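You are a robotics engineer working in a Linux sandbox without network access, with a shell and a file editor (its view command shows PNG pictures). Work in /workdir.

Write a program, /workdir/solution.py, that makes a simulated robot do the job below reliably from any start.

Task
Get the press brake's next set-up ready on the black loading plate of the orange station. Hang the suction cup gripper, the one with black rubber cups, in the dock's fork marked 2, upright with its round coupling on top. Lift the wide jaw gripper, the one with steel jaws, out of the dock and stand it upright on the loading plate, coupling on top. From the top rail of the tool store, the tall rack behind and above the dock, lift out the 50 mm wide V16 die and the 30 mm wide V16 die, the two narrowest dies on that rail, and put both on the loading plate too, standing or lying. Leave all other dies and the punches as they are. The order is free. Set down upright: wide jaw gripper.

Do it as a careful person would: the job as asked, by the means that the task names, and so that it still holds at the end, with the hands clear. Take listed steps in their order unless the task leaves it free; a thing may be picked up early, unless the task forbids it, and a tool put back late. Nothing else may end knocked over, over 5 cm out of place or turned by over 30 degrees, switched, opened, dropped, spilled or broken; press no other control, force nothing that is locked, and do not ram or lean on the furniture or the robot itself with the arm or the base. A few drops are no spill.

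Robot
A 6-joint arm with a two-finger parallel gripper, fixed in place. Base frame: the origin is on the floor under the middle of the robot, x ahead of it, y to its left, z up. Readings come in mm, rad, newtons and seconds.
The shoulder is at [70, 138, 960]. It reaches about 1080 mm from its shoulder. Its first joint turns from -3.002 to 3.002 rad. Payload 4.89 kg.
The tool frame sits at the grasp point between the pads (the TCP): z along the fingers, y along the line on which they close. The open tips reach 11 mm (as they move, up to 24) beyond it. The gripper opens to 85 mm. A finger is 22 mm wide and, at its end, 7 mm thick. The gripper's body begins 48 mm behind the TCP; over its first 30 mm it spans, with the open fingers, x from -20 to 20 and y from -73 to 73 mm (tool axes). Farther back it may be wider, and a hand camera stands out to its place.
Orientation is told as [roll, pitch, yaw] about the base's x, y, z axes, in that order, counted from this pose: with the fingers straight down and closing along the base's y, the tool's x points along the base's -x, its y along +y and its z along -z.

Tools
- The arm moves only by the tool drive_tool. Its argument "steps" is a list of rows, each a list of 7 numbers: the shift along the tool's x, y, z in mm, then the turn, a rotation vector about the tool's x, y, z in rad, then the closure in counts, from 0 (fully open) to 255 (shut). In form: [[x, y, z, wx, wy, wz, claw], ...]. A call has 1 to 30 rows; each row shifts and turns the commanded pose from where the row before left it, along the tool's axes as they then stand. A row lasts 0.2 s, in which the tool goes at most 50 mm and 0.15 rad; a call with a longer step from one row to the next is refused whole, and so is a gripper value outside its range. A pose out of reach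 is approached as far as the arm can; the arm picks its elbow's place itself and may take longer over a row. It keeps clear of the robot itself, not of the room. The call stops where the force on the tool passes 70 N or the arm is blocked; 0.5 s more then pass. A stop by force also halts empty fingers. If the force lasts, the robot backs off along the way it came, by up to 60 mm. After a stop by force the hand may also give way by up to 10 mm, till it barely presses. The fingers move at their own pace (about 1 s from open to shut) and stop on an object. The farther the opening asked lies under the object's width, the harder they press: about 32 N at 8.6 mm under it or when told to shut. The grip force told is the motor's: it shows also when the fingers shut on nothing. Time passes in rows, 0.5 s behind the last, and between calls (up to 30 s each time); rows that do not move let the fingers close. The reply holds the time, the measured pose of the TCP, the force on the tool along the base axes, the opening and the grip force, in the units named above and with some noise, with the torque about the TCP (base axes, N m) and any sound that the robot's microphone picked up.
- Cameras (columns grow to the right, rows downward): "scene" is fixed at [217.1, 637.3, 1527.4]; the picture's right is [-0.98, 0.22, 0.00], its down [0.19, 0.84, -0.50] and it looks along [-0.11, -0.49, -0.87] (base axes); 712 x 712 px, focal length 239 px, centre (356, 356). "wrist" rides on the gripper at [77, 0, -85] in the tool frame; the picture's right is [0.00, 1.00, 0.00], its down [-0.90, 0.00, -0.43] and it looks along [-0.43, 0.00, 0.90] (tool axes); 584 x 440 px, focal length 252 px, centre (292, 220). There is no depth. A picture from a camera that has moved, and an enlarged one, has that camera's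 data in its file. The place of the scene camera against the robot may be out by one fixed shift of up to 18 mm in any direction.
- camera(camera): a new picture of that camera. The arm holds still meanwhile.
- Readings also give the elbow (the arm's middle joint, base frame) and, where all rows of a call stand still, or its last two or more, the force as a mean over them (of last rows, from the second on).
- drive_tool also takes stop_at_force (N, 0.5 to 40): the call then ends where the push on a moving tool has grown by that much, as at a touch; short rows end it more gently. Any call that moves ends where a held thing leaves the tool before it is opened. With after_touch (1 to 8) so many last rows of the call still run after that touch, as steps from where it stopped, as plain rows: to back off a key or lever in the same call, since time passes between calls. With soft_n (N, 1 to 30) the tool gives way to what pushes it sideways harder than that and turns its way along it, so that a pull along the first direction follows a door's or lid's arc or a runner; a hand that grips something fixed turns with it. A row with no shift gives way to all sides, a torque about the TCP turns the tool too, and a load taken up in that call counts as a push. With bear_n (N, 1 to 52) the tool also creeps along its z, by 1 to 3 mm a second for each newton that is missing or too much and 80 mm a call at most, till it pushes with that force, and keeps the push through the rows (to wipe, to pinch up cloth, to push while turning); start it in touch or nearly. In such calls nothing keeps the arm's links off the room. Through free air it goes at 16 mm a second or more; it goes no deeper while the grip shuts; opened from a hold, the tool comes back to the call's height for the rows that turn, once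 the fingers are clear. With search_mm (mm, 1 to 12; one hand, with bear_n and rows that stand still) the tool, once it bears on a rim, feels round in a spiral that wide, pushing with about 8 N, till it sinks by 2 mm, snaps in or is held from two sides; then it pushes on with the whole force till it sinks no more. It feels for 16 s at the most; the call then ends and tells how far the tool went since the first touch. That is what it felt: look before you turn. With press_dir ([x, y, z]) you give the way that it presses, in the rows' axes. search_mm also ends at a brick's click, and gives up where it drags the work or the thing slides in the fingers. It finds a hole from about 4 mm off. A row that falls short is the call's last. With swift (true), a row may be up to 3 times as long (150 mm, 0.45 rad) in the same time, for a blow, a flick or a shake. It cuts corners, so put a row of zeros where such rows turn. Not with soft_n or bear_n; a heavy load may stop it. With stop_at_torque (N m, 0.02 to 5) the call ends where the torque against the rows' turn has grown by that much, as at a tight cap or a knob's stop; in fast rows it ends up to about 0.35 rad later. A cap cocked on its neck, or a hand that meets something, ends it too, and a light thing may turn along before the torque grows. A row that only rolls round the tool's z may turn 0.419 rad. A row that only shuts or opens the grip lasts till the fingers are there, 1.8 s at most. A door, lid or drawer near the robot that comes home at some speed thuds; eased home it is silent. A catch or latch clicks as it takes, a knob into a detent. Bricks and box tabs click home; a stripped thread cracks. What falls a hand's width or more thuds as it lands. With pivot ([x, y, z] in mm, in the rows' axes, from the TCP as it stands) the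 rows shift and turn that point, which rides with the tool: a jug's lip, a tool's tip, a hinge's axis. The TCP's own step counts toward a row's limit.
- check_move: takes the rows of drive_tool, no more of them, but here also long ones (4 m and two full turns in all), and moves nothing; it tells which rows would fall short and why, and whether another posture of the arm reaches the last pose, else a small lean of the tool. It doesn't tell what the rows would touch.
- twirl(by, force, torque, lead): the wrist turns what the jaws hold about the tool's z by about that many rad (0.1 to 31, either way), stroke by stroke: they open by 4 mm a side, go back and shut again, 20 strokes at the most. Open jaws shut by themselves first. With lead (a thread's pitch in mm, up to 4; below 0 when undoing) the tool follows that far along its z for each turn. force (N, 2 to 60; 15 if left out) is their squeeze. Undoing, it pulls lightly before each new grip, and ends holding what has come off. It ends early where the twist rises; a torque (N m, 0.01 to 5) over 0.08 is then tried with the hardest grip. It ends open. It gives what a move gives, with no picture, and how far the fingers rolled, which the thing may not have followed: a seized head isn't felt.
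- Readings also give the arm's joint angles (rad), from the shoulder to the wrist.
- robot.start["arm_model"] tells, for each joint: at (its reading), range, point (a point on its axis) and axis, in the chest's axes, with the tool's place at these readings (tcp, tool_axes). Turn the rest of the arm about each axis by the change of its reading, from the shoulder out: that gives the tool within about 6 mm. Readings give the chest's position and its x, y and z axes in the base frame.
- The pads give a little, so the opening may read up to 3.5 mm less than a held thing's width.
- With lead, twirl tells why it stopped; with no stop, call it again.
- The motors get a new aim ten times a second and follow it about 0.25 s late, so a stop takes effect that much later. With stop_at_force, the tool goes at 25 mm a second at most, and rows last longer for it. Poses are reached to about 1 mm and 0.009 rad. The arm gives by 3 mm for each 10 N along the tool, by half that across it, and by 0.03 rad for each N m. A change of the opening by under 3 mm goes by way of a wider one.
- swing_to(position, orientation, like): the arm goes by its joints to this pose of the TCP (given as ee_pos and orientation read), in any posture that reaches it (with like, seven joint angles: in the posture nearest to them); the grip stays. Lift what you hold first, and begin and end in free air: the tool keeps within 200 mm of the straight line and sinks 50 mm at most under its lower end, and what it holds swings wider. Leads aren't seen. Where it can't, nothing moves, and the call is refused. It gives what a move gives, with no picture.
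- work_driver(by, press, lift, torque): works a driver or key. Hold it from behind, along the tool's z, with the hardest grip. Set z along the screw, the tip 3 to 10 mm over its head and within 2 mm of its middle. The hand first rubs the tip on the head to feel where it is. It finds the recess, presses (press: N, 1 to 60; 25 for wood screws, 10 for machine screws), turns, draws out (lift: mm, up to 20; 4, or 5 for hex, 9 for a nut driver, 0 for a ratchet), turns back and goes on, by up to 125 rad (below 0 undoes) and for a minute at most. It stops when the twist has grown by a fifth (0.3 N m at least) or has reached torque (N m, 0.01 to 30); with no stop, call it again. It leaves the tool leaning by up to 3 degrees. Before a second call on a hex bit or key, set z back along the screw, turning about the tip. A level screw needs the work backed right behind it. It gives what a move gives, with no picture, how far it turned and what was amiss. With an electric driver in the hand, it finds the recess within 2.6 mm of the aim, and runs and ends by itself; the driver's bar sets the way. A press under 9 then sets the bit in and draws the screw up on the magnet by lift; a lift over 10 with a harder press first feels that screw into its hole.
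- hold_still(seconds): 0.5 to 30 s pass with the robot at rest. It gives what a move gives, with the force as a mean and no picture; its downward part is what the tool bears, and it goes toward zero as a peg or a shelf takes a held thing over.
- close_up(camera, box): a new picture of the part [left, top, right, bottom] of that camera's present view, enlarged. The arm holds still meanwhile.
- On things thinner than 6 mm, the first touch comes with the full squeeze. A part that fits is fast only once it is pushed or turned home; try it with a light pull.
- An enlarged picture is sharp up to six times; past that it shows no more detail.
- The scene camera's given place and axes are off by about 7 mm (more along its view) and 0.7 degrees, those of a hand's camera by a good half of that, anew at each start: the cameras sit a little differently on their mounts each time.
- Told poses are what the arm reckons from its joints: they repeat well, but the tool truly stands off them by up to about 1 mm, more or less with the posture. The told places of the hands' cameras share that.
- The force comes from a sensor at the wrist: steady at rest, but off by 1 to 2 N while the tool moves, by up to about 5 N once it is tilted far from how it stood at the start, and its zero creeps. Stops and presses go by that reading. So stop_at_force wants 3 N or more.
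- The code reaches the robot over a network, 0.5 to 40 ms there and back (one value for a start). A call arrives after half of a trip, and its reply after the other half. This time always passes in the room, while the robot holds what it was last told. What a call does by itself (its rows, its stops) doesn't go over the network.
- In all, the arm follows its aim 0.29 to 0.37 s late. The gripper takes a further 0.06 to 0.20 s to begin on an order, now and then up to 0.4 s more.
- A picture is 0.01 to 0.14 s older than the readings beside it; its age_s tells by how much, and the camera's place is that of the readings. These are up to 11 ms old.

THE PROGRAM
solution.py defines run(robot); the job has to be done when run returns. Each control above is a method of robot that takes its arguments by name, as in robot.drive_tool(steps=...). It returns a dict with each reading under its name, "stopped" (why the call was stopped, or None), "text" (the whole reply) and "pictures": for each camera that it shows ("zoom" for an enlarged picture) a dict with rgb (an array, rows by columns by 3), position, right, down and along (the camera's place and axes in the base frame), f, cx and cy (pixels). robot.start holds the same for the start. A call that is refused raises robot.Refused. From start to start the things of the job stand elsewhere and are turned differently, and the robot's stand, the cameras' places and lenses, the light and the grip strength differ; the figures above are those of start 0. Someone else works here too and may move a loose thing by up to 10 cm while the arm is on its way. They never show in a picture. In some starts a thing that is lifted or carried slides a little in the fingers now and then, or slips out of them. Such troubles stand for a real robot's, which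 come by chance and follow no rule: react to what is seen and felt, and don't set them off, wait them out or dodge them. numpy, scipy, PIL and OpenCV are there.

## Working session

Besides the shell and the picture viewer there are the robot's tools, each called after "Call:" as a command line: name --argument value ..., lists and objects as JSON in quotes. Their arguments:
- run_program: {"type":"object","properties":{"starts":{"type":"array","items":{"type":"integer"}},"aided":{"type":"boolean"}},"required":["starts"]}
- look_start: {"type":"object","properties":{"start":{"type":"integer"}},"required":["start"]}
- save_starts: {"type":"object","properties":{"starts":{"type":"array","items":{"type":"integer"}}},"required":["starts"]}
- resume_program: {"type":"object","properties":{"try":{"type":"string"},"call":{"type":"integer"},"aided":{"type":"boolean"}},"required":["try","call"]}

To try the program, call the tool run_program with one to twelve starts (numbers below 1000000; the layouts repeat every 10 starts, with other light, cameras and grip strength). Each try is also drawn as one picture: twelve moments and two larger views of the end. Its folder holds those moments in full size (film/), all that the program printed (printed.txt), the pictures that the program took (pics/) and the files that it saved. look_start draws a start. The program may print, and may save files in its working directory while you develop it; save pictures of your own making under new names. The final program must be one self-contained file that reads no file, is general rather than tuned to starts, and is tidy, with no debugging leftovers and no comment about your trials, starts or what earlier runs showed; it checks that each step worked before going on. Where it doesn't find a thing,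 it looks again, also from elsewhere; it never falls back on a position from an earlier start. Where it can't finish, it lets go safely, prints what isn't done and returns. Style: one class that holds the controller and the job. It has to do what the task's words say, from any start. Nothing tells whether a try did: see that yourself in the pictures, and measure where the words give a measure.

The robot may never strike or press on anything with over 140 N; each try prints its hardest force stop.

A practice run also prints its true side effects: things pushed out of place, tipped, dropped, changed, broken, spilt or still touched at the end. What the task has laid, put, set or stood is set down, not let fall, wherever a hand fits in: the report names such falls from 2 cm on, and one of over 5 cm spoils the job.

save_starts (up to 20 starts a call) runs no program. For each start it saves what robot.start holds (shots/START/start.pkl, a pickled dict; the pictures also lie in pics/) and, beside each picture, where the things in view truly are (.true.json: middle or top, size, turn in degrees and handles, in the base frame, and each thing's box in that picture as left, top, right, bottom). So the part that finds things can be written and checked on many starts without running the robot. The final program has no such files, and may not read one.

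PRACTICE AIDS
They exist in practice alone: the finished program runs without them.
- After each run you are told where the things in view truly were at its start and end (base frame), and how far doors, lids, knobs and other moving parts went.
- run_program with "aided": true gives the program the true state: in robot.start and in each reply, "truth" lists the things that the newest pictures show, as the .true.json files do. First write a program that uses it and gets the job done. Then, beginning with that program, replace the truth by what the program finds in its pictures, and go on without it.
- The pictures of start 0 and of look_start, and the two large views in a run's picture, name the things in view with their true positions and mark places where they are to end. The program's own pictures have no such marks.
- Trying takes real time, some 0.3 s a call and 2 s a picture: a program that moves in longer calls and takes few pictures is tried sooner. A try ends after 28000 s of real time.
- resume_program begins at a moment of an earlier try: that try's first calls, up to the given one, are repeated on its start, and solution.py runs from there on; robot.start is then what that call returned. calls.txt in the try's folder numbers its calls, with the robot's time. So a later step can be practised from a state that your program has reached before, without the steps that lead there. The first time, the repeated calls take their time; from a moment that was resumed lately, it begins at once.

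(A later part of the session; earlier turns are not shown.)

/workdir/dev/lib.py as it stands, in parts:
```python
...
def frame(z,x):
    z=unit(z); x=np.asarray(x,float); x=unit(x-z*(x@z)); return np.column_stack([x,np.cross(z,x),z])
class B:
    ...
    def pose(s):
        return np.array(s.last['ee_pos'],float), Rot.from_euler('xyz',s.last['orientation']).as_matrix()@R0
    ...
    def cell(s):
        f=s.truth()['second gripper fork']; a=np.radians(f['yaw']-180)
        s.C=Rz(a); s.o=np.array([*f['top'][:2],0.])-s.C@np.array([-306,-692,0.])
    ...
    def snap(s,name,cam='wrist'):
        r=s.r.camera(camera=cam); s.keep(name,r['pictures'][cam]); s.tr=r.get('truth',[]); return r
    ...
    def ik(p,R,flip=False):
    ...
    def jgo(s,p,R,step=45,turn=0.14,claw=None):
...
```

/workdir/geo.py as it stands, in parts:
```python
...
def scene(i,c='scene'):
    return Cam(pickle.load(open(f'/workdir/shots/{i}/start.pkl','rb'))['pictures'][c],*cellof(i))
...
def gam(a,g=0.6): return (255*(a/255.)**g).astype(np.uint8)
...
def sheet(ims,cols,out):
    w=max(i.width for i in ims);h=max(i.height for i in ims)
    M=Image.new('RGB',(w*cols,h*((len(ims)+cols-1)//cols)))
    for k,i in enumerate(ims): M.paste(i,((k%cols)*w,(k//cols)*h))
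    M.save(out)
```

Call:
run_program --starts '[1,2]' --aided true

```text
start 1: the program ran to its end; ended at 74 s after 77 calls; force stops 0; side effects: none; picture: runs/013_start1/film.png
truly, at the start (base frame, mm): suction cup gripper middle [621.0, 264.0, 867.0], turned 177.0 degrees; second gripper fork top [244.0, -382.0, 668.0], turned 180.0 degrees; wide jaw gripper middle [395.0, -382.0, 735.0], turned 180.0 degrees; black loading plate top [550.0, 310.0, 800.0], turned 180.0 degrees; thickness feeler arm middle [642.0, 416.0, 808.0], turned to -0.0 degrees (shut 0.0, open 40.0)
truly, at the end (base frame, mm): suction cup gripper middle [621.0, 264.0, 867.0], turned 177.0 degrees; second gripper fork top [244.0, -382.0, 668.0], turned 180.0 degrees; wide jaw gripper middle [395.0, -382.0, 735.0], turned 180.0 degrees; black loading plate top [550.0, 310.0, 800.0], turned 180.0 degrees; vee-sixteen die middle [194.0, -730.0, 1415.0], turned 180.0 degrees; vee-sixteen die middle [134.0, -730.0, 1415.0], turned 180.0 degrees; vee-sixteen die middle [272.0, -730.0, 1415.0], turned 180.0 degrees; vee-sixteen die middle [375.0, -730.0, 1415.0], turned 180.0 degrees; gooseneck punch middle [-13.0, -719.0, 1415.0], turned 180.0 degrees; vee-twenty die middle [273.0, -730.0, 1151.0], turned 180.0 degrees; vee-twenty die middle [195.0, -730.0, 1151.0], turned 180.0 degrees; vee-twenty die middle [160.0, -730.0, 1151.0], turned 180.0 degrees; vee-twenty die middle [135.0, -730.0, 1151.0], turned 180.0 degrees; vee-twenty die middle [376.0, -730.0, 1151.0], turned 180.0 degrees; vee-twenty die middle [105.0, -730.0, 1151.0], turned 180.0 degrees; vee-twenty die middle [80.0, -730.0, 1151.0], turned 180.0 degrees
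truly, parts that move: thickness feeler arm turns from 0 (shut) to 40 (open) degrees: -0 at the start, -0 to -0 on the way, -0 at the end; tool lift slides from 0 (shut) to 420 (open) mm: -0 at the start, -0 to -0 on the way, -0 at the end
k5_z1 [221, 85, 361, 225] (440, 584, 3) 790.6 295.1 424.3 [-0.2618 -0.005  -0.9651] [-0.2618 -0.005  -0.9651]
jgo [-299.3 -600.  1150.1] err [0.7 0.  0.1] [ 0.     0.    -0.005] q [-1.386 -0.41   1.873  1.463  1.571  0.014] [ 0.002  0.001 -0.001  0.001  0.     0.005] F [0.1, 0.0, 0.6] T [0.01, 0.01, 0.0] w 85.1 t 63.0 None
jgo [-379.4 -821.4 1400.4] err [ 0.6 -1.4  0.4] [ 0.005 -0.002  0.   ] q [-1.663e+00 -3.090e-01  2.044e+00  3.302e+00  1.473e+00 -2.000e-03] [-0.001  0.001 -0.003 -0.005 -0.006 -0.002] F [-0.3, -1.4, -1.4] T [-0.28, 0.04, -0.05] w 85.1 t 66.0 None
move-> [-379.2 -820.3 1400.3] err [ 0.8 -0.3  0.3] [-0.005  0.    -0.   ] q [-1.655, -0.309, 0.0, 2.046, 3.307, 1.491, 0.0] F [0.1, -1.4, -1.7] T [-0.29, 0.01, -0.1] w 85.1 0.1 t 67.1 None []
zoom r0_z0 [181, 63, 401, 283] (440, 584, 3) 503.1 294.0 314.0 [-0.0036 -0.9025  0.4307] [-0.0037 -0.9025  0.4308]
jgo [-380.6 -850.9 1470.5] err [-0.6 -0.9 -9.5] [-0.002  0.04   0.004] q [-1.649 -0.269  1.614  2.578  1.501 -0.03 ] [-0.001 -0.01   0.059  0.092  0.002 -0.001] F [-0.1, -0.9, -0.9] T [-0.15, 0.02, -0.06] w 85.1 t 68.3 None
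move-> [-380.5 -850.9 1470.7] err [-0.5 -0.9 -9.3] [-0.002  0.042  0.004] q [-1.649, -0.269, 0.0, 1.616, 2.58, 1.501, -0.03] F [-0.3, -0.9, -1.0] T [-0.13, 0.02, -0.04] w 85.1 0.1 t 69.1 None []
zoom r1_z0 [182, 59, 402, 279] (440, 584, 3) 503.1 292.0 322.0 [-6.000e-04 -9.942e-01  1.079e-01] [-6.000e-04 -9.942e-01  1.079e-01]
jgo [-408.8 -872.2 1455.7] err [ 41.2 -22.2  35.7] [-0.234 -0.179 -0.085] q [-1.852 -0.26   1.749  2.854  1.145 -0.023] [ 0.309 -0.026 -0.193 -0.424  0.545 -0.023] F [0.0, -1.2, -0.7] T [-0.13, 0.02, -0.05] w 85.1 t 70.2 None
move-> [-408.8 -872.1 1455.9] err [ 41.2 -22.1  35.9] [-0.232 -0.179 -0.085] q [-1.852, -0.26, 0.0, 1.749, 2.852, 1.143, -0.023] F [-0.4, -0.6, -1.3] T [-0.21, 0.0, -0.01] w 85.1 0.0 t 71.0 None []
zoom r2_z0 [184, 47, 404, 267] (440, 584, 3) 503.1 288.0 346.0 [ 0.1213 -0.9594  0.2549] [ 0.1213 -0.9594  0.2549]
jgo [-299.7 -849.2 1420.4] err [0.3 0.8 0.4] [ 0.001 -0.001 -0.003] q [-1.169  0.028  1.707  3.304  2.351  0.005] [-0.001 -0.003  0.001 -0.004 -0.003  0.005] F [0.6, -1.2, -0.4] T [-0.15, 0.06, -0.22] w 85.1 t 72.9 None
move-> [-299.7 -850.4 1420.3] err [ 0.3 -0.4  0.3] [ 0.    -0.002 -0.003] q [-1.168, 0.031, 0.0, 1.703, 3.304, 2.354, 0.005] F [0.7, -1.7, -0.7] T [-0.16, 0.07, -0.25] w 85.1 0.1 t 73.9 None []
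zoom r3_z0 [173, 48, 393, 268] (440, 584, 3) 503.1 310.0 344.0 [-0.3369 -0.8379  0.4295] [-0.3369 -0.8379  0.4295]

start 2: the program ran to its end; ended at 80 s after 77 calls; force stops 0; side effects: none; picture: runs/013_start2/film.png
truly, at the start (base frame, mm): suction cup gripper middle [725.0, 314.0, 867.0], turned -163.0 degrees; second gripper fork top [394.0, -432.0, 668.0], turned 180.0 degrees; wide jaw gripper middle [545.0, -432.0, 735.0], turned -180.0 degrees; black loading plate top [700.0, 260.0, 800.0], turned 180.0 degrees; vee-sixteen die middle [345.0, -780.0, 1415.0], turned 180.0 degrees; vee-sixteen die middle [284.0, -780.0, 1415.0], turned 180.0 degrees; tool lift middle [57.0, -687.0, 1129.0], slid to -0.0 (shut 0.0, open 420.0); vee-twenty die middle [346.0, -780.0, 1151.0], turned 180.0 degrees; vee-twenty die middle [207.0, -780.0, 1151.0], turned 180.0 degrees; vee-twenty die middle [423.0, -780.0, 1151.0], turned 180.0 degrees; vee-twenty die middle [426.0, -780.0, 892.0], turned 180.0 degrees; vee-twenty die middle [147.0, -780.0, 892.0], turned 180.0 degrees; vee-sixteen die middle [139.0, -780.0, 1151.0], turned 180.0 degrees; vee-twenty die middle [526.0, -780.0, 1151.0], turned 180.0 degrees
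truly, at the end (base frame, mm): suction cup gripper middle [725.0, 314.0, 867.0], turned -163.0 degrees; second gripper fork top [394.0, -432.0, 668.0], turned 180.0 degrees; wide jaw gripper middle [545.0, -432.0, 735.0], turned -180.0 degrees; black loading plate top [700.0, 260.0, 800.0], turned 180.0 degrees; vee-sixteen die middle [345.0, -780.0, 1415.0], turned 180.0 degrees; vee-sixteen die middle [284.0, -780.0, 1415.0], turned 180.0 degrees; vee-sixteen die middle [422.0, -780.0, 1415.0], turned 180.0 degrees; vee-sixteen die middle [525.0, -780.0, 1415.0], turned 180.0 degrees; gooseneck punch middle [137.0, -769.0, 1415.0], turned 180.0 degrees; vee-twenty die middle [423.0, -780.0, 1151.0], turned 180.0 degrees; vee-twenty die middle [346.0, -780.0, 1151.0], turned 180.0 degrees; vee-twenty die middle [310.0, -780.0, 1151.0], turned 180.0 degrees; vee-twenty die middle [285.0, -780.0, 1151.0], turned 180.0 degrees; vee-twenty die middle [526.0, -780.0, 1151.0], turned 180.0 degrees; vee-twenty die middle [255.0, -780.0, 1151.0], turned 180.0 degrees; vee-twenty die middle [230.0, -780.0, 1151.0], turned 180.0 degrees
truly, parts that move: tool lift slides from 0 (shut) to 420 (open) mm: -0 at the start, -0 to -0 on the way, -0 at the end; thickness feeler arm turns from 0 (shut) to 40 (open) degrees: -0 at the start, -0 to -0 on the way, -0 at the end
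5 -0.9624]
zoom k5_z1 [222, 84, 362, 224] (440, 584, 3) 790.6 292.0 427.4 [-0.2713  0.0055 -0.9624] [-0.2714  0.0055 -0.9624]
jgo [-301.3 -599.5 1149.8] err [-1.3  0.5 -0.2] [ 0.004  0.005 -0.002] q [-1.072 -0.077  1.628  1.557  1.569  0.326] [-0.004 -0.006  0.007  0.007 -0.002 -0.002] F [-0.2, -0.2, 0.1] T [0.04, -0.01, -0.01] w 85.1 t 66.6 None
jgo [-378.5 -820.9 1399.3] err [ 1.5 -0.9 -0.7] [ 0.005 -0.004  0.003] q [-1.218e+00  1.400e-02  1.775e+00  3.355e+00  1.920e+00 -2.000e-03] [-0.     0.001 -0.001 -0.005 -0.004 -0.002] F [-0.1, -2.5, 1.1] T [0.14, 0.05, 0.02] w 85.1 t 69.8 None
move-> [-379.9 -820.7 1400. ] err [ 0.1 -0.7  0. ] [ 0.004 -0.003 -0.   ] q [-1.22, 0.012, 0.0, 1.775, 3.353, 1.92, 0.002] F [0.4, -2.3, 1.7] T [0.22, 0.04, -0.07] w 85.1 0.1 t 70.8 None []
zoom r0_z0 [181, 63, 401, 283] (440, 584, 3) 503.1 294.0 314.0 [ 0.002  -0.9044  0.4265] [ 0.002  -0.9044  0.4265]
jgo [-380.2 -849.  1479.7] err [-0.2  1.  -0.3] [-0.007  0.004 -0.003] q [-1.251  0.019  1.316  2.51   1.873  0.124] [ 0.005 -0.     0.004  0.006  0.01   0.004] F [0.9, -2.1, 0.9] T [0.2, 0.08, -0.14] w 85.1 t 72.2 None
move-> [-380.1 -850.3 1480.8] err [-0.1 -0.3  0.8] [ 0.002  0.006 -0.   ] q [-1.257, 0.019, 0.0, 1.314, 2.51, 1.861, 0.119] F [0.9, -2.0, 0.7] T [0.15, 0.08, -0.11] w 85.1 0.0 t 73.3 None []
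zoom r1_z0 [181, 56, 401, 276] (440, 584, 3) 503.1 294.0 328.0 [ 0.0022 -0.9976  0.0687] [ 0.0022 -0.9976  0.0687]
jgo [-450.  -849.1 1420.1] err [0.  0.9 0.1] [-0.004 -0.003 -0.002] q [-1.663e+00 -8.000e-02  1.812e+00  3.300e+00  1.101e+00  2.000e-03] [ 0.002 -0.003  0.001 -0.005  0.005  0.002] F [0.0, -3.6, 1.9] T [0.27, 0.16, 0.22] w 85.1 t 75.1 None
move-> [-450.5 -850.8 1419.8] err [-0.5 -0.8 -0.2] [ 0.005 -0.004 -0.003] q [-1.669, -0.075, 0.0, 1.808, 3.299, 1.086, 0.0] F [-0.6, -3.1, 1.7] T [0.24, 0.15, 0.27] w 85.1 0.1 t 76.2 None []
zoom r2_z0 [180, 50, 400, 270] (440, 584, 3) 503.1 296.0 340.0 [ 0.3399 -0.8382  0.4265] [ 0.3399 -0.8382  0.4265]
jgo [-299.5 -849.7 1419.2] err [ 0.5  0.3 -0.8] [0.004 0.001 0.004] q [-0.944  0.379  1.283  3.236  2.576 -0.005] [ 0.    -0.001  0.003  0.006 -0.002 -0.005] F [0.5, -1.5, 1.2] T [0.11, -0.01, -0.13] w 85.1 t 78.4 None
move-> [-300.3 -850.1 1419.9] err [-0.3 -0.1 -0.1] [-0.006  0.004 -0.003] q [-0.944, 0.386, 0.0, 1.276, 3.241, 2.585, -0.005] F [0.5, -1.4, 1.3] T [0.13, -0.01, -0.12] w 85.1 0.0 t 79.5 None []
zoom r3_z0 [175, 47, 395, 267] (440, 584, 3) 503.1 306.0 346.0 [-0.3402 -0.8336  0.4351] [-0.3403 -0.8336  0.4351]
```

```bash
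cd /workdir; grep -n "err" runs/013_start1/printed.txt | cut -c1-130 | grep jgo; python3 -c "
from geo import *
sheet([Image.fromarray(gam(scene(i).rgb)) for i in (14,17,15,10)],2,'v/m1.png')
"; cat > dev/e6.py <<'E'
def run(robot):
    b=B(robot); b.cell()
    b.jgo([-300,-600,1150],frame([0,0,-1],[0,1,0]))
    b.jgo([-380,-820,1400],frame([0,-1,0],[0,0,-1]))
    def chk(p,R):
        P=b.o+b.C@np.array(p,float); RR=b.C@R; p0,Ra=b.pose()
        r=robot.check_move(steps=[[*map(float,Ra.T@(P-p0)),*map(float,Rot.from_matrix(Ra.T@RR).as_rotvec()),0]])
        print(p,R[:,2].round(2),b.ik(P,RR).round(2),{k:v for k,v in r.items() if k!='truth'})
    chk([-380,-850,1480],frame([0,-1,-0.4],[0,0,-1]))
    chk([-450,-850,1420],frame([0.4,-1,0],[0,0,-1]))
    chk([-364,-1038,1383],frame([0.73,-1,0],[0,0,-1]))
    chk([-416,-1028,1460],frame([0,-1,0],[0,0,-1]))
    chk([-416,-850,1460],frame([0,-1,0],[0,0,-1]))
    b.jgo([-200,-450,1300],frame([0,0,-1],[-1,0,0]))
    b.jgo([0,-310,1500],frame([1,0,0.2],[0,0,-1]))
    b.snap('s','scene')
E
cat dev/lib.py dev/e6.py > solution.py
```

```text
1:jgo [-150.2 -349.7 1150.2] err [-0.2  0.3  0.2] [0.    0.005 0.   ] q [-0.52  -0.426  1.881  1.459  1.569 -0.52 ] [-0.001 -0.003
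2:jgo [ -61.1    4.7 1057.9] err [ 0.3 -0.3 -0.2] [-0.002 -0.005 -0.002] q [0.379 0.079 1.707 1.778 1.571 0.379] [-0.     0.004 -0
5:jgo [  25.4  -72.3 1039.6] err [ 0.4  0.5 -0.5] [0.009 0.004 0.003] q [ 0.192  0.173  1.646  1.812  1.566 -1.382] [-0.001  0.005
8:jgo [  93.2  -34.  1040. ] err [ 0.8 -0.1 -0.1] [-0.002 -0.004 -0.002] q [ 0.234  0.351  1.419  1.773  1.571 -2.382] [0.001 0.  
11:jgo [  40.    32.1 1030.7] err [-0.6  0.2  0.2] [-0.006  0.001  0.002] q [ 0.452  0.56   1.098  1.293  1.813 -0.553] [ 0.001 -0
14:jgo [   4.9   39.6 1068.5] err [ 0.  -0.3 -0.7] [ 0.004 -0.006  0.003] q [0.318 0.239 1.494 1.698 1.391 1.36 ] [-0.004 -0.002  
17:jgo [  47.8   88.4 1058. ] err [ 0.4 -0.1 -0.1] [-0.005  0.007 -0.007] q [0.436 0.408 1.288 1.688 1.573 2.276] [-0.     0.005 -
20:jgo [  24.9 -164.6 1012.9] err [-0.1 -0.1 -0.1] [-0.001  0.002  0.004] q [-0.141  0.082  1.85   1.88   1.223 -1.724] [-0.001  0
23:jgo [-150.5 -349.8 1149.8] err [-0.5  0.2 -0.2] [-0.003  0.004 -0.005] q [-0.518 -0.426  1.883  1.461  1.571 -0.515] [ 0.001 -0
24:jgo [-230.4 -657.1  965.3] err [-0.4  0.9 -0.6] [-0.    -0.004  0.004] q [-1.243 -0.087  2.124  2.032  1.571  0.325] [-0.     0
28:jgo [-282.6 -710.6  966.3] err [-0.6 -0.6  0.4] [ 0.004 -0.     0.002] q [-1.395 -0.045  2.08   2.033  1.571 -1.396] [-0.002  0
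32:jgo [-193.  -672.4  965.9] err [ 0.2  0.8 -0. ] [ 0.003  0.    -0.004] q [-1.176 -0.003  2.044  2.044  1.569  1.183] [-0.001 -0
36:jgo [-290.7 -649.8  931.3] err [-0.3 -0.2  0.4] [-0.     0.    -0.002] q [-1.501 -0.272  2.45   2.379  1.401 -0.696] [-0.001 -0
40:jgo [-208.3 -585.4  927.1] err [-0.1  0.8  0.6] [-0.001  0.004  0.006] q [-0.922 -0.154  2.464  2.621  1.888  0.766] [ 0.004 -0
44:jgo [-211.3 -709.9  972.3] err [-0.2  0.1  0.2] [-0.003  0.006  0.002] q [-1.326 -0.007  2.047  2.079  1.405  1.817] [ 0.002  0
48:jgo [-299.3 -600.  1150.1] err [0.7 0.  0.1] [ 0.     0.    -0.005] q [-1.386 -0.41   1.873  1.463  1.571  0.014] [ 0.002  0.00
49:jgo [-379.4 -821.4 1400.4] err [ 0.6 -1.4  0.4] [ 0.005 -0.002  0.   ] q [-1.663e+00 -3.090e-01  2.044e+00  3.302e+00  1.473e+0
52:jgo [-380.6 -850.9 1470.5] err [-0.6 -0.9 -9.5] [-0.002  0.04   0.004] q [-1.649 -0.269  1.614  2.578  1.501 -0.03 ] [-0.001 -0
55:jgo [-408.8 -872.2 1455.7] err [ 41.2 -22.2  35.7] [-0.234 -0.179 -0.085] q [-1.852 -0.26   1.749  2.854  1.145 -0.023] [ 0.309
58:jgo [-299.7 -849.2 1420.4] err [0.3 0.8 0.4] [ 0.001 -0.001 -0.003] q [-1.169  0.028  1.707  3.304  2.351  0.005] [-0.001 -0.00
```

View /workdir/v/m1.png

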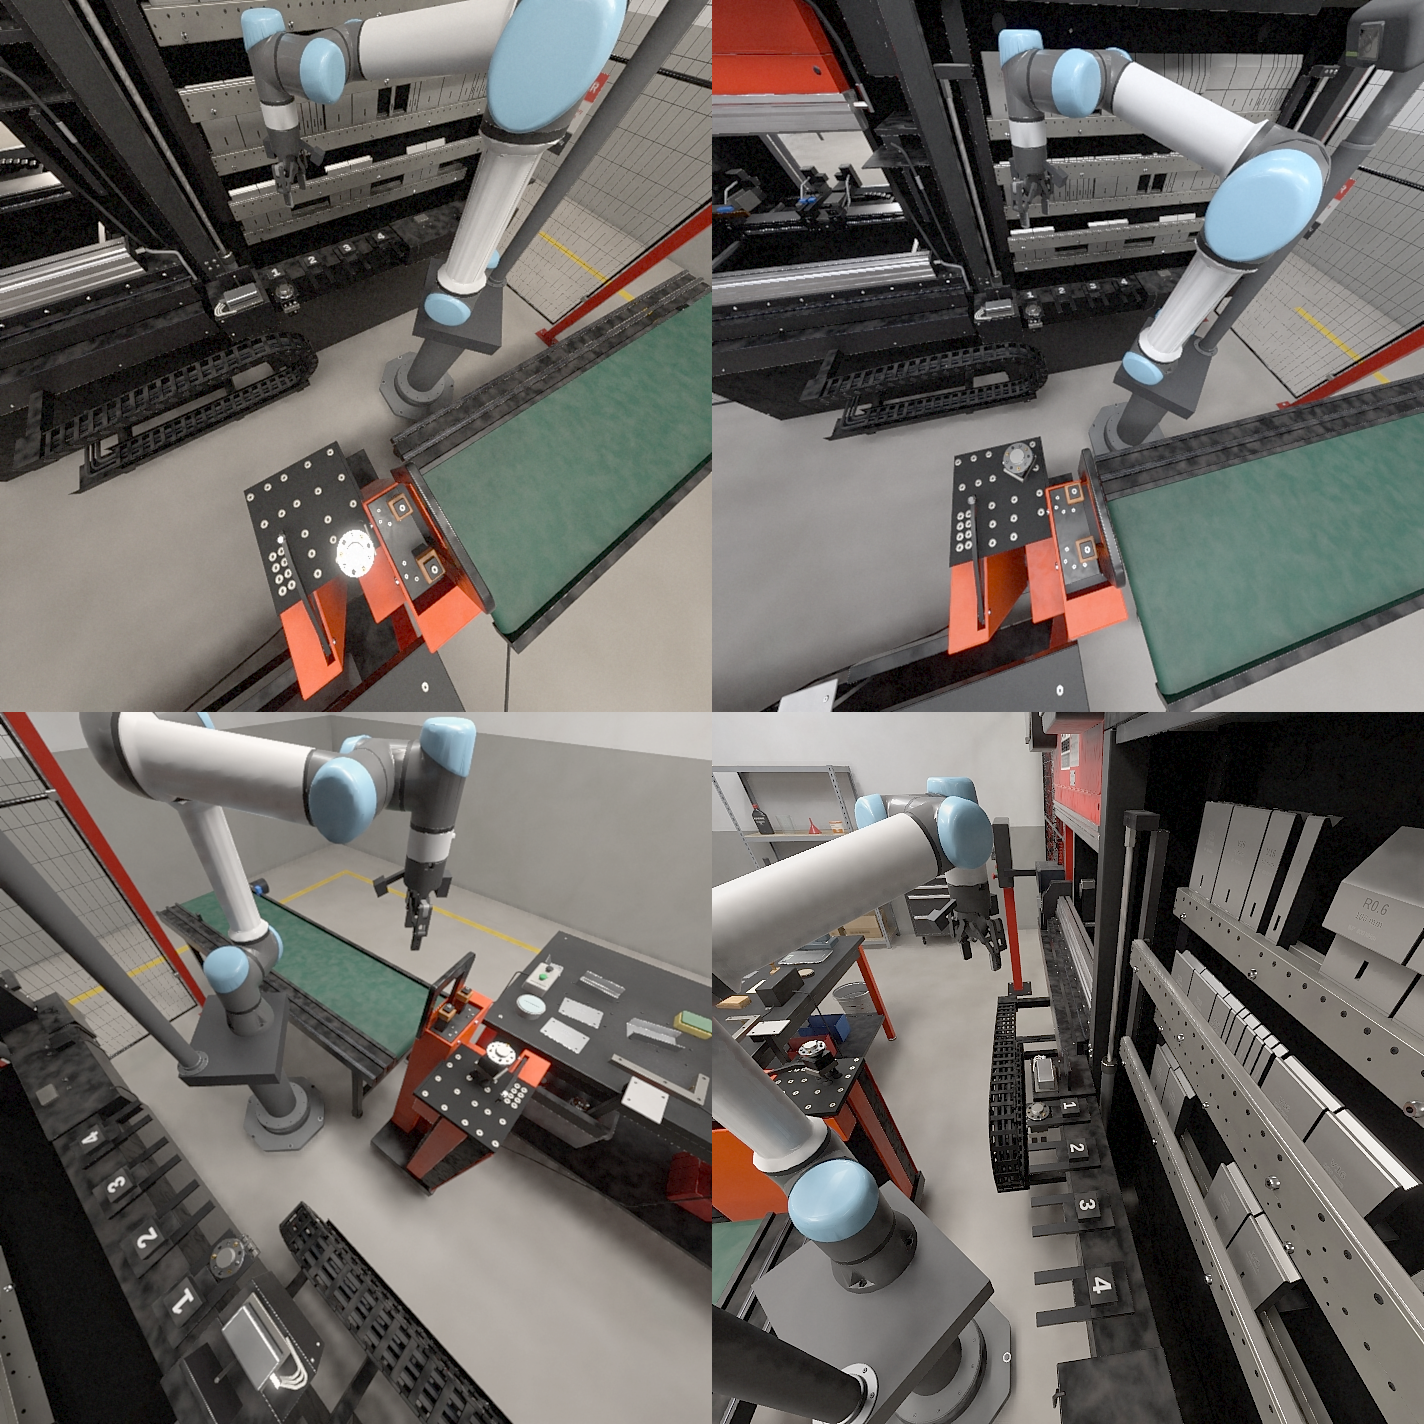

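Call:
run_program --starts '[1]' --aided true

```text
start 1: the program ran to its end; ended at 14 s after 10 calls; force stops 0; side effects: none; picture: runs/014_start1/film.png
truly, at the start (base frame, mm): suction cup gripper middle [621.0, 264.0, 867.0], turned 177.0 degrees; second gripper fork top [244.0, -382.0, 668.0], turned 180.0 degrees; wide jaw gripper middle [395.0, -382.0, 735.0], turned 180.0 degrees; black loading plate top [550.0, 310.0, 800.0], turned 180.0 degrees; thickness feeler arm middle [642.0, 416.0, 808.0], turned to -0.0 degrees (shut 0.0, open 40.0)
truly, at the end (base frame, mm): suction cup gripper middle [621.0, 264.0, 867.0], turned 177.0 degrees; second gripper fork top [244.0, -382.0, 668.0], turned 180.0 degrees; wide jaw gripper middle [395.0, -382.0, 735.0], turned 180.0 degrees; black loading plate top [550.0, 310.0, 800.0], turned 180.0 degrees
truly, parts that move: thickness feeler arm turns from 0 (shut) to 40 (open) degrees: -0 at the start, -0 to -0 on the way, -0 at the end; tool lift slides from 0 (shut) to 420 (open) mm: -0 at the start, -0 to -0 on the way, -0 at the end
459  1.569  0.18 ] [-0.001 -0.003 -0.001 -0.003 -0.002 -0.003] F [-0.4, -0.4, -0.6] T [0.05, -0.03, 0.01] w 85.1 t 3.5 None
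jgo [-379.4 -819.5 1400.4] err [0.6 0.5 0.4] [-0.002 -0.001  0.002] q [-1.658e+00 -3.110e-01  2.046e+00  3.304e+00  1.487e+00 -2.000e-03] [ 0.004 -0.001 -0.001 -0.003  0.008 -0.002] F [-0.3, -2.0, -1.3] T [-0.26, 0.02, -0.05] w 85.1 t 6.5 None
[-380, -850, 1480] [ 0.   -0.93 -0.37] [-1.65 -0.26  1.56  2.49  1.5  -0.03] {'stopped': None, 'text': "would fall short: row 1 (row 1: the arm would meet the robot's body; short by 9.0 mm and 0.035 rad; no clear posture reaches the last pose from here; it does with the tool turned by [0.0, 0.105, -0.244] rad about the base axes)", 'would fall short': "row 1 (row 1: the arm would meet the robot's body; short by 9.0 mm and 0.035 rad; no clear posture reaches the last pose from here; it does with the tool turned by [0.0, 0.105, -0.244] rad about the base axes)", 'pictures': {}}
[-450, -850, 1420] [ 0.37 -0.93  0.  ] [-2.16 -0.23  1.94  3.28  0.6  -0.  ] {'stopped': None, 'text': "would fall short: row 1 (row 1: the arm would meet the robot's body; short by 54.0 mm and 0.262 rad; no clear posture reaches the last pose from here; it does with the tool turned by [0.0, 0.0, -0.524] rad about the base axes)", 'would fall short': "row 1 (row 1: the arm would meet the robot's body; short by 54.0 mm and 0.262 rad; no clear posture reaches the last pose from here; it does with the tool turned by [0.0, 0.0, -0.524] rad about the base axes)", 'pictures': {}}
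[-364, -1038, 1383] [ 0.59 -0.81  0.  ] [-1.86  0.32  1.46  3.35  0.65 -0.  ] {'stopped': None, 'text': 'every row is in reach', 'every row is in reach': '', 'pictures': {}}
[-416, -1028, 1460] [ 0. -1.  0.] [-1.7   0.17  1.45  3.19  1.44 -0.  ] {'stopped': None, 'text': 'every row is in reach', 'every row is in reach': '', 'pictures': {}}
[-416, -850, 1460] [ 0. -1.  0.] [-1.78 -0.28  1.87  3.16  1.36 -0.  ] {'stopped': None, 'text': 'every row is in reach', 'every row is in reach': '', 'pictures': {}}
jgo [-201.  -450.3 1299.4] err [-1.  -0.3 -0.6] [-0.007  0.002 -0.   ] q [-0.878 -0.374  1.452  1.086  1.574 -0.878] [ 0.001 -0.007  0.006  0.008  0.003  0.001] F [0.1, -0.5, -0.2] T [0.07, 0.01, 0.0] w 85.1 t 10.6 None
jgo [ 1.1000e+00 -3.1140e+02  1.4999e+03] err [ 1.1 -1.4 -0.1] [-0.002 -0.006 -0.005] q [-0.56  -0.372  1.943  3.367  1.025  0.124] [-0.001  0.001 -0.002 -0.008  0.001  0.002] F [-2.5, -3.0, -1.8] T [-0.15, -0.24, 0.36] w 85.1 t 14.2 None
```

```bash
cd /workdir; ls; ls runs; cat dev/lib.py; cat dev/e6.py; cat geo.py
```

```text
boxes.py
cellinfo.py
dev
geo.py
mont.py
pics
runs
shots
solution.py
start0
v
002_start1
003_start2
004_start2
006_start2
007_start2
008_start2
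009_start2
010_start2
011_start2
012_start2
013_start1
013_start2
014_start1
import numpy as np, cv2, pickle, json
from scipy.spatial.transform import Rotation as Rot
R0=np.diag([-1.,1.,-1.])
def Rz(a): return Rot.from_rotvec([0,0,a]).as_matrix()
def Rx(a): return Rot.from_rotvec([a,0,0]).as_matrix()
def Ry(a): return Rot.from_rotvec([0,a,0]).as_matrix()
def unit(v):
    v=np.asarray(v,float); return v/np.linalg.norm(v)
def frame(z,x):
    z=unit(z); x=np.asarray(x,float); x=unit(x-z*(x@z)); return np.column_stack([x,np.cross(z,x),z])
class B:
    def __init__(s,robot):
        s.r=robot; s.last=robot.start; s.claw=0; s.n=0
        s.p,s.R=s.pose()
    def pose(s):
        return np.array(s.last['ee_pos'],float), Rot.from_euler('xyz',s.last['orientation']).as_matrix()@R0
    def truth(s):
        T={}
        for t in s.last['truth']: T.setdefault(t['name'],t)
        return T
    def cell(s):
        f=s.truth()['second gripper fork']; a=np.radians(f['yaw']-180)
        s.C=Rz(a); s.o=np.array([*f['top'][:2],0.])-s.C@np.array([-306,-692,0.])
    def go(s,p,R,step=45,turn=0.14,claw=None,tail=0,**kw):
        """cell frame"""
        return s.move(s.o+s.C@np.array(p,float),s.C@R,step,turn,claw,tail,**kw)
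    def move(s,p,R,step=45,turn=0.14,claw=None,tail=0,**kw):
        if claw is not None: s.claw=claw
        p0,Ra=s.pose()
        w=Rot.from_matrix(Ra.T@R).as_rotvec()
        n=int(max(1,np.ceil(np.linalg.norm(p-p0)/step),np.ceil(np.linalg.norm(w)/turn)))
        p0,Ra=s.p,s.R
        w=Rot.from_matrix(Ra.T@R).as_rotvec()
        rows=[];Rc=Ra
        for i in range(n):
            rows.append([*(Rc.T@(p-p0)/n),*(w/n),s.claw]); Rc=Rc@Rot.from_rotvec(w/n).as_matrix()
        rows+= [[0,0,0,0,0,0,s.claw]]*tail
        for i in range(0,len(rows),30):
            s.last=s.r.drive_tool(steps=[[float(v) for v in r] for r in rows[i:i+30]],**kw)
            if s.last['stopped']: break
        s.p,s.R=s.pose()
        e=s.p-p; ew=Rot.from_matrix(s.R.T@R).as_rotvec()
        print('move->',np.round(s.C.T@(s.p-s.o),1),'err',e.round(1),ew.round(3),'q',s.last['joint angles'],'F',s.last['contact_force'],'T',s.last['wrist_torque'],'w',s.last['gripper_width'],s.last['grip_force'],'t',s.last['clock'],s.last['stopped'],list(s.last.get('pictures',{})))
        return s.last
    def grip(s,claw):
        s.claw=claw
        s.last=s.r.drive_tool(steps=[[0,0,0,0,0,0,claw]]*3)
        print('grip',claw,s.last['gripper_width'],s.last['grip_force'],s.last['contact_force'],s.last['wrist_torque'])
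    def keep(s,name,pic):
        d=dict(pic); d['o']=s.o; d['C']=s.C; d['ee']=s.pose()
        pickle.dump(d,open(f'{name}.pkl','wb'))
    def snap(s,name,cam='wrist'):
        r=s.r.camera(camera=cam); s.keep(name,r['pictures'][cam]); s.tr=r.get('truth',[]); return r
    def zoom(s,name,target,half,cam='wrist',pic=None):
        pic=pic or s.r.camera(camera=cam)['pictures'][cam]
        d=s.o+s.C@np.array(target,float)-pic['position']
        u=pic['cx']+pic['f']*(d@pic['right'])/(d@pic['along']); v=pic['cy']+pic['f']*(d@pic['down'])/(d@pic['along'])
        H,W=pic['rgb'].shape[:2]
        box=[int(max(0,u-half)),int(max(0,v-half)),int(min(W,u+half)),int(min(H,v+half))]
        r=s.r.close_up(camera=cam,box=box); s.keep(name,r['pictures']['zoom']); 
        z=r['pictures']['zoom']; print('zoom',name,box,z['rgb'].shape,z['f'],z['cx'],z['cy'],z['along'],pic['along'])
        return r
    # ---- kinematics (base frame)
    LIM=np.array([[-2.967,2.967],[-1.658,1.954],[0.035,2.862],[-1.152,4.765],[-2.967,2.967],[-3.054,3.054]])
    def q(s): return np.delete(np.array(s.last['joint angles'],float),2)
    @staticmethod
    def fk(q):
        A=Rz(q[0]); ph=q[1]+q[2]-q[3]
        w=np.array([425*np.sin(q[1])+392*np.sin(q[1]+q[2])+100*np.cos(ph),134,425*np.cos(q[1])+392*np.cos(q[1]+q[2])-100*np.sin(ph)])
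        R=A@Ry(ph)@Rx(np.pi/2-q[4])@R0@Rz(q[5])
        return np.array([60,0,960.])+A@w+242*R[:,2],R
    @staticmethod
    def ik(p,R,flip=False):
        W=p-242*R[:,2]-[60,0,960]; r2=W[0]**2+W[1]**2-134**2
        if r2<=0: return None
        r=np.sqrt(r2); q1=np.arctan2(W[1],W[0])-np.arctan2(134,r)
        ph,a,c=Rot.from_matrix(Rz(-q1)@R@R0).as_euler('YXZ')
        q5=np.pi/2-a;q6=-c
        if flip: ph+=np.pi; q5=-q5; q6=(q6+2*np.pi)%(2*np.pi)-np.pi
        x=r-100*np.cos(ph); z=W[2]+100*np.sin(ph)
        c3=(x*x+z*z-425**2-392**2)/(2*425*392)
        if abs(c3)>1: return None
        q3=np.arccos(c3); q2=np.arctan2(x,z)-np.arctan2(392*np.sin(q3),425+392*c3)
        q4=(q2+q3-ph+1.3)%(2*np.pi)-1.3
        return np.array([q1,q2,q3,q4,q5,q6])
    def jgo(s,p,R,step=45,turn=0.14,claw=None):
        if claw is not None: s.claw=claw
        P=s.o+s.C@np.array(p,float); RR=s.C@R
        q1=s.ik(P,RR); q0=s.ik(*s.pose())
        assert q1 is not None and (q1>s.LIM[:,0]).all() and (q1<s.LIM[:,1]).all(), q1
        n=2
        while True:
            T=[s.fk(q0+(q1-q0)*k/n) for k in range(n+1)]
            rows=[[*(a[1].T@(b[0]-a[0])),*Rot.from_matrix(a[1].T@b[1]).as_rotvec(),s.claw] for a,b in zip(T,T[1:])]
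            A=np.array(rows)
            if np.linalg.norm(A[:,:3],axis=1).max()<step and np.linalg.norm(A[:,3:6],axis=1).max()<turn: break
            n+=1
        for i in range(0,len(rows),30):
            s.last=s.r.drive_tool(steps=[[float(v) for v in r] for r in rows[i:i+30]])
            if s.last['stopped']: break
        s.p,s.R=s.pose()
        print('jgo',np.round(s.C.T@(s.p-s.o),1),'err',(s.p-P).round(1),Rot.from_matrix(s.R.T@RR).as_rotvec().round(3),'q',s.q(),(s.q()-q1).round(3),'F',s.last['contact_force'],'T',s.last['wrist_torque'],'w',s.last['gripper_width'],'t',s.last['clock'],s.last['stopped'])
    def dies(s):
        for t in s.tr:
            if 'centre' in t and 'size' in t and (t['centre'][2]>1300 and 'die' in t['name'] and (s.C.T@(t['centre']-s.o))[0]<-200 or 0 and t['centre'][2]<830 and 'die' in t['name'] and (s.C.T@(t['centre']-s.o))[1]>-500):
                print('   truth',t['name'],t['size'],(s.C.T@(np.array(t['centre'])-s.o)).round(1),t['yaw'],t['tilt'])
    def rest(s,n=3):
        s.last=s.r.drive_tool(steps=[[0,0,0,0,0,0,s.claw]]*n); s.p,s.R=s.pose()
        print('rest',np.round(s.C.T@(s.p-s.o),1),'F',(s.C.T@s.last['contact_force']).round(1),'T',(s.C.T@s.last['wrist_torque']).round(2),'w',s.last['gripper_width'],s.last['grip_force'])
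def run(robot):
    b=B(robot); b.cell()
    b.jgo([-300,-600,1150],frame([0,0,-1],[0,1,0]))
    b.jgo([-380,-820,1400],frame([0,-1,0],[0,0,-1]))
    def chk(p,R):
        P=b.o+b.C@np.array(p,float); RR=b.C@R; p0,Ra=b.pose()
        r=robot.check_move(steps=[[*map(float,Ra.T@(P-p0)),*map(float,Rot.from_matrix(Ra.T@RR).as_rotvec()),0]])
        print(p,R[:,2].round(2),b.ik(P,RR).round(2),{k:v for k,v in r.items() if k!='truth'})
    chk([-380,-850,1480],frame([0,-1,-0.4],[0,0,-1]))
    chk([-450,-850,1420],frame([0.4,-1,0],[0,0,-1]))
    chk([-364,-1038,1383],frame([0.73,-1,0],[0,0,-1]))
    chk([-416,-1028,1460],frame([0,-1,0],[0,0,-1]))
    chk([-416,-850,1460],frame([0,-1,0],[0,0,-1]))
    b.jgo([-200,-450,1300],frame([0,0,-1],[-1,0,0]))
    b.jgo([0,-310,1500],frame([1,0,0.2],[0,0,-1]))
    b.snap('s','scene')
import pickle,json,numpy as np,cv2
from PIL import Image,ImageDraw
from scipy.spatial.transform import Rotation as Rot
def Rz(a): return Rot.from_rotvec([0,0,a]).as_matrix()
def cellof(i):
    T={t['name']:t for t in json.load(open(f'/workdir/shots/{i%10}/pics/000_scene.true.json'))['things']}
    f=T['second gripper fork']; C=Rz(np.radians(f['yaw']-180))
    return np.array([*f['top'][:2],0.])-C@np.array([-306,-692,0.]),C
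class Cam:
    def __init__(s,d,o=None,C=None):
        if isinstance(d,str): d=pickle.load(open(d,'rb'))
        o=d['o'] if o is None else o; C=d['C'] if C is None else C
        s.p=C.T@(np.array(d['position'])-o); s.A=C.T@np.column_stack([d['right'],d['down'],d['along']])
        s.f,s.cx,s.cy=d['f'],d['cx'],d['cy']; s.rgb=d['rgb']; s.d=d
    def proj(s,P):
        q=(np.asarray(P,float)-s.p)@s.A
        return np.stack([s.cx+s.f*q[...,0]/q[...,2],s.cy+s.f*q[...,1]/q[...,2]],-1),q[...,2]
    def ray(s,u,v): 
        r=s.A@np.array([(u-s.cx)/s.f,(v-s.cy)/s.f,1]); return r/np.linalg.norm(r)
    def hit(s,u,v,ax,val):
        r=s.ray(u,v); return s.p+r*(val-s.p[ax])/r[ax]
    def rect(s,o,eu,ev,nu,nv):
        U,V=np.meshgrid(np.arange(nu),np.arange(nv))
        P=np.array(o,float)+U[...,None]*np.array(eu,float)+V[...,None]*np.array(ev,float)
        uv,z=s.proj(P); uv[z<=0]=-10
        return cv2.remap(s.rgb,(uv[...,0]-.5).astype(np.float32),(uv[...,1]-.5).astype(np.float32),cv2.INTER_CUBIC)
def scene(i,c='scene'):
    return Cam(pickle.load(open(f'/workdir/shots/{i}/start.pkl','rb'))['pictures'][c],*cellof(i))
def tri(obs):
    A=np.zeros((3,3));b=np.zeros(3)
    for c,u,v in obs:
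        r=c.ray(u,v);M=np.eye(3)-np.outer(r,r);A+=M;b+=M@c.p
    P=np.linalg.solve(A,b)
    return P.round(1),[np.round(c.proj(P)[0]-[u,v],1).tolist() for c,u,v in obs]
def gam(a,g=0.6): return (255*(a/255.)**g).astype(np.uint8)
def wire(c,boxes,sc=1,g=0.55):
    im=Image.fromarray(gam(c.rgb,g)); im=im.resize((int(im.width*sc),int(im.height*sc)),Image.LANCZOS); d=ImageDraw.Draw(im)
    cols=[(255,0,255),(0,255,0),(0,255,255),(255,255,0),(80,120,255),(255,80,80)]
    for k,(lo,hi) in enumerate(boxes):
        V=np.array([[(lo,hi)[(i>>a)&1][a] for a in range(3)] for i in range(8)],float)
        for i in range(8):
            for a in range(3):
                if not (i>>a)&1:
                    P=V[i]+np.linspace(0,1,40)[:,None]*(V[i|1<<a]-V[i]); uv,z=c.proj(P); uv=uv[z>20]*sc
                    if len(uv)>1: d.line([tuple(x) for x in np.clip(uv,-5000,5000)],fill=cols[k%6])
    return im
def grid(im,o,sc,step=50,flipv=False):
    im=Image.fromarray(im); d=ImageDraw.Draw(im)
    for x in range(-3000,3000,step):
        u=(x-o[0])*sc
        if 0<=u<im.width: d.line([(u,0),(u,8)],fill=(0,255,0)); d.text((u+2,8),str(x),fill=(0,255,0))
        v=(o[1]-x)*sc
        if 0<=v<im.height: d.line([(0,v),(8,v)],fill=(0,255,0)); d.text((10,v-4),str(x),fill=(0,255,0))
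        for y in range(-3000,3000,step):
            v=(o[1]-y)*sc
            if 0<=u<im.width and 0<=v<im.height: d.ellipse([u-1,v-1,u+1,v+1],fill=(0,255,0))
    return im
def sheet(ims,cols,out):
    w=max(i.width for i in ims);h=max(i.height for i in ims)
    M=Image.new('RGB',(w*cols,h*((len(ims)+cols-1)//cols)))
    for k,i in enumerate(ims): M.paste(i,((k%cols)*w,(k//cols)*h))
    M.save(out)
```

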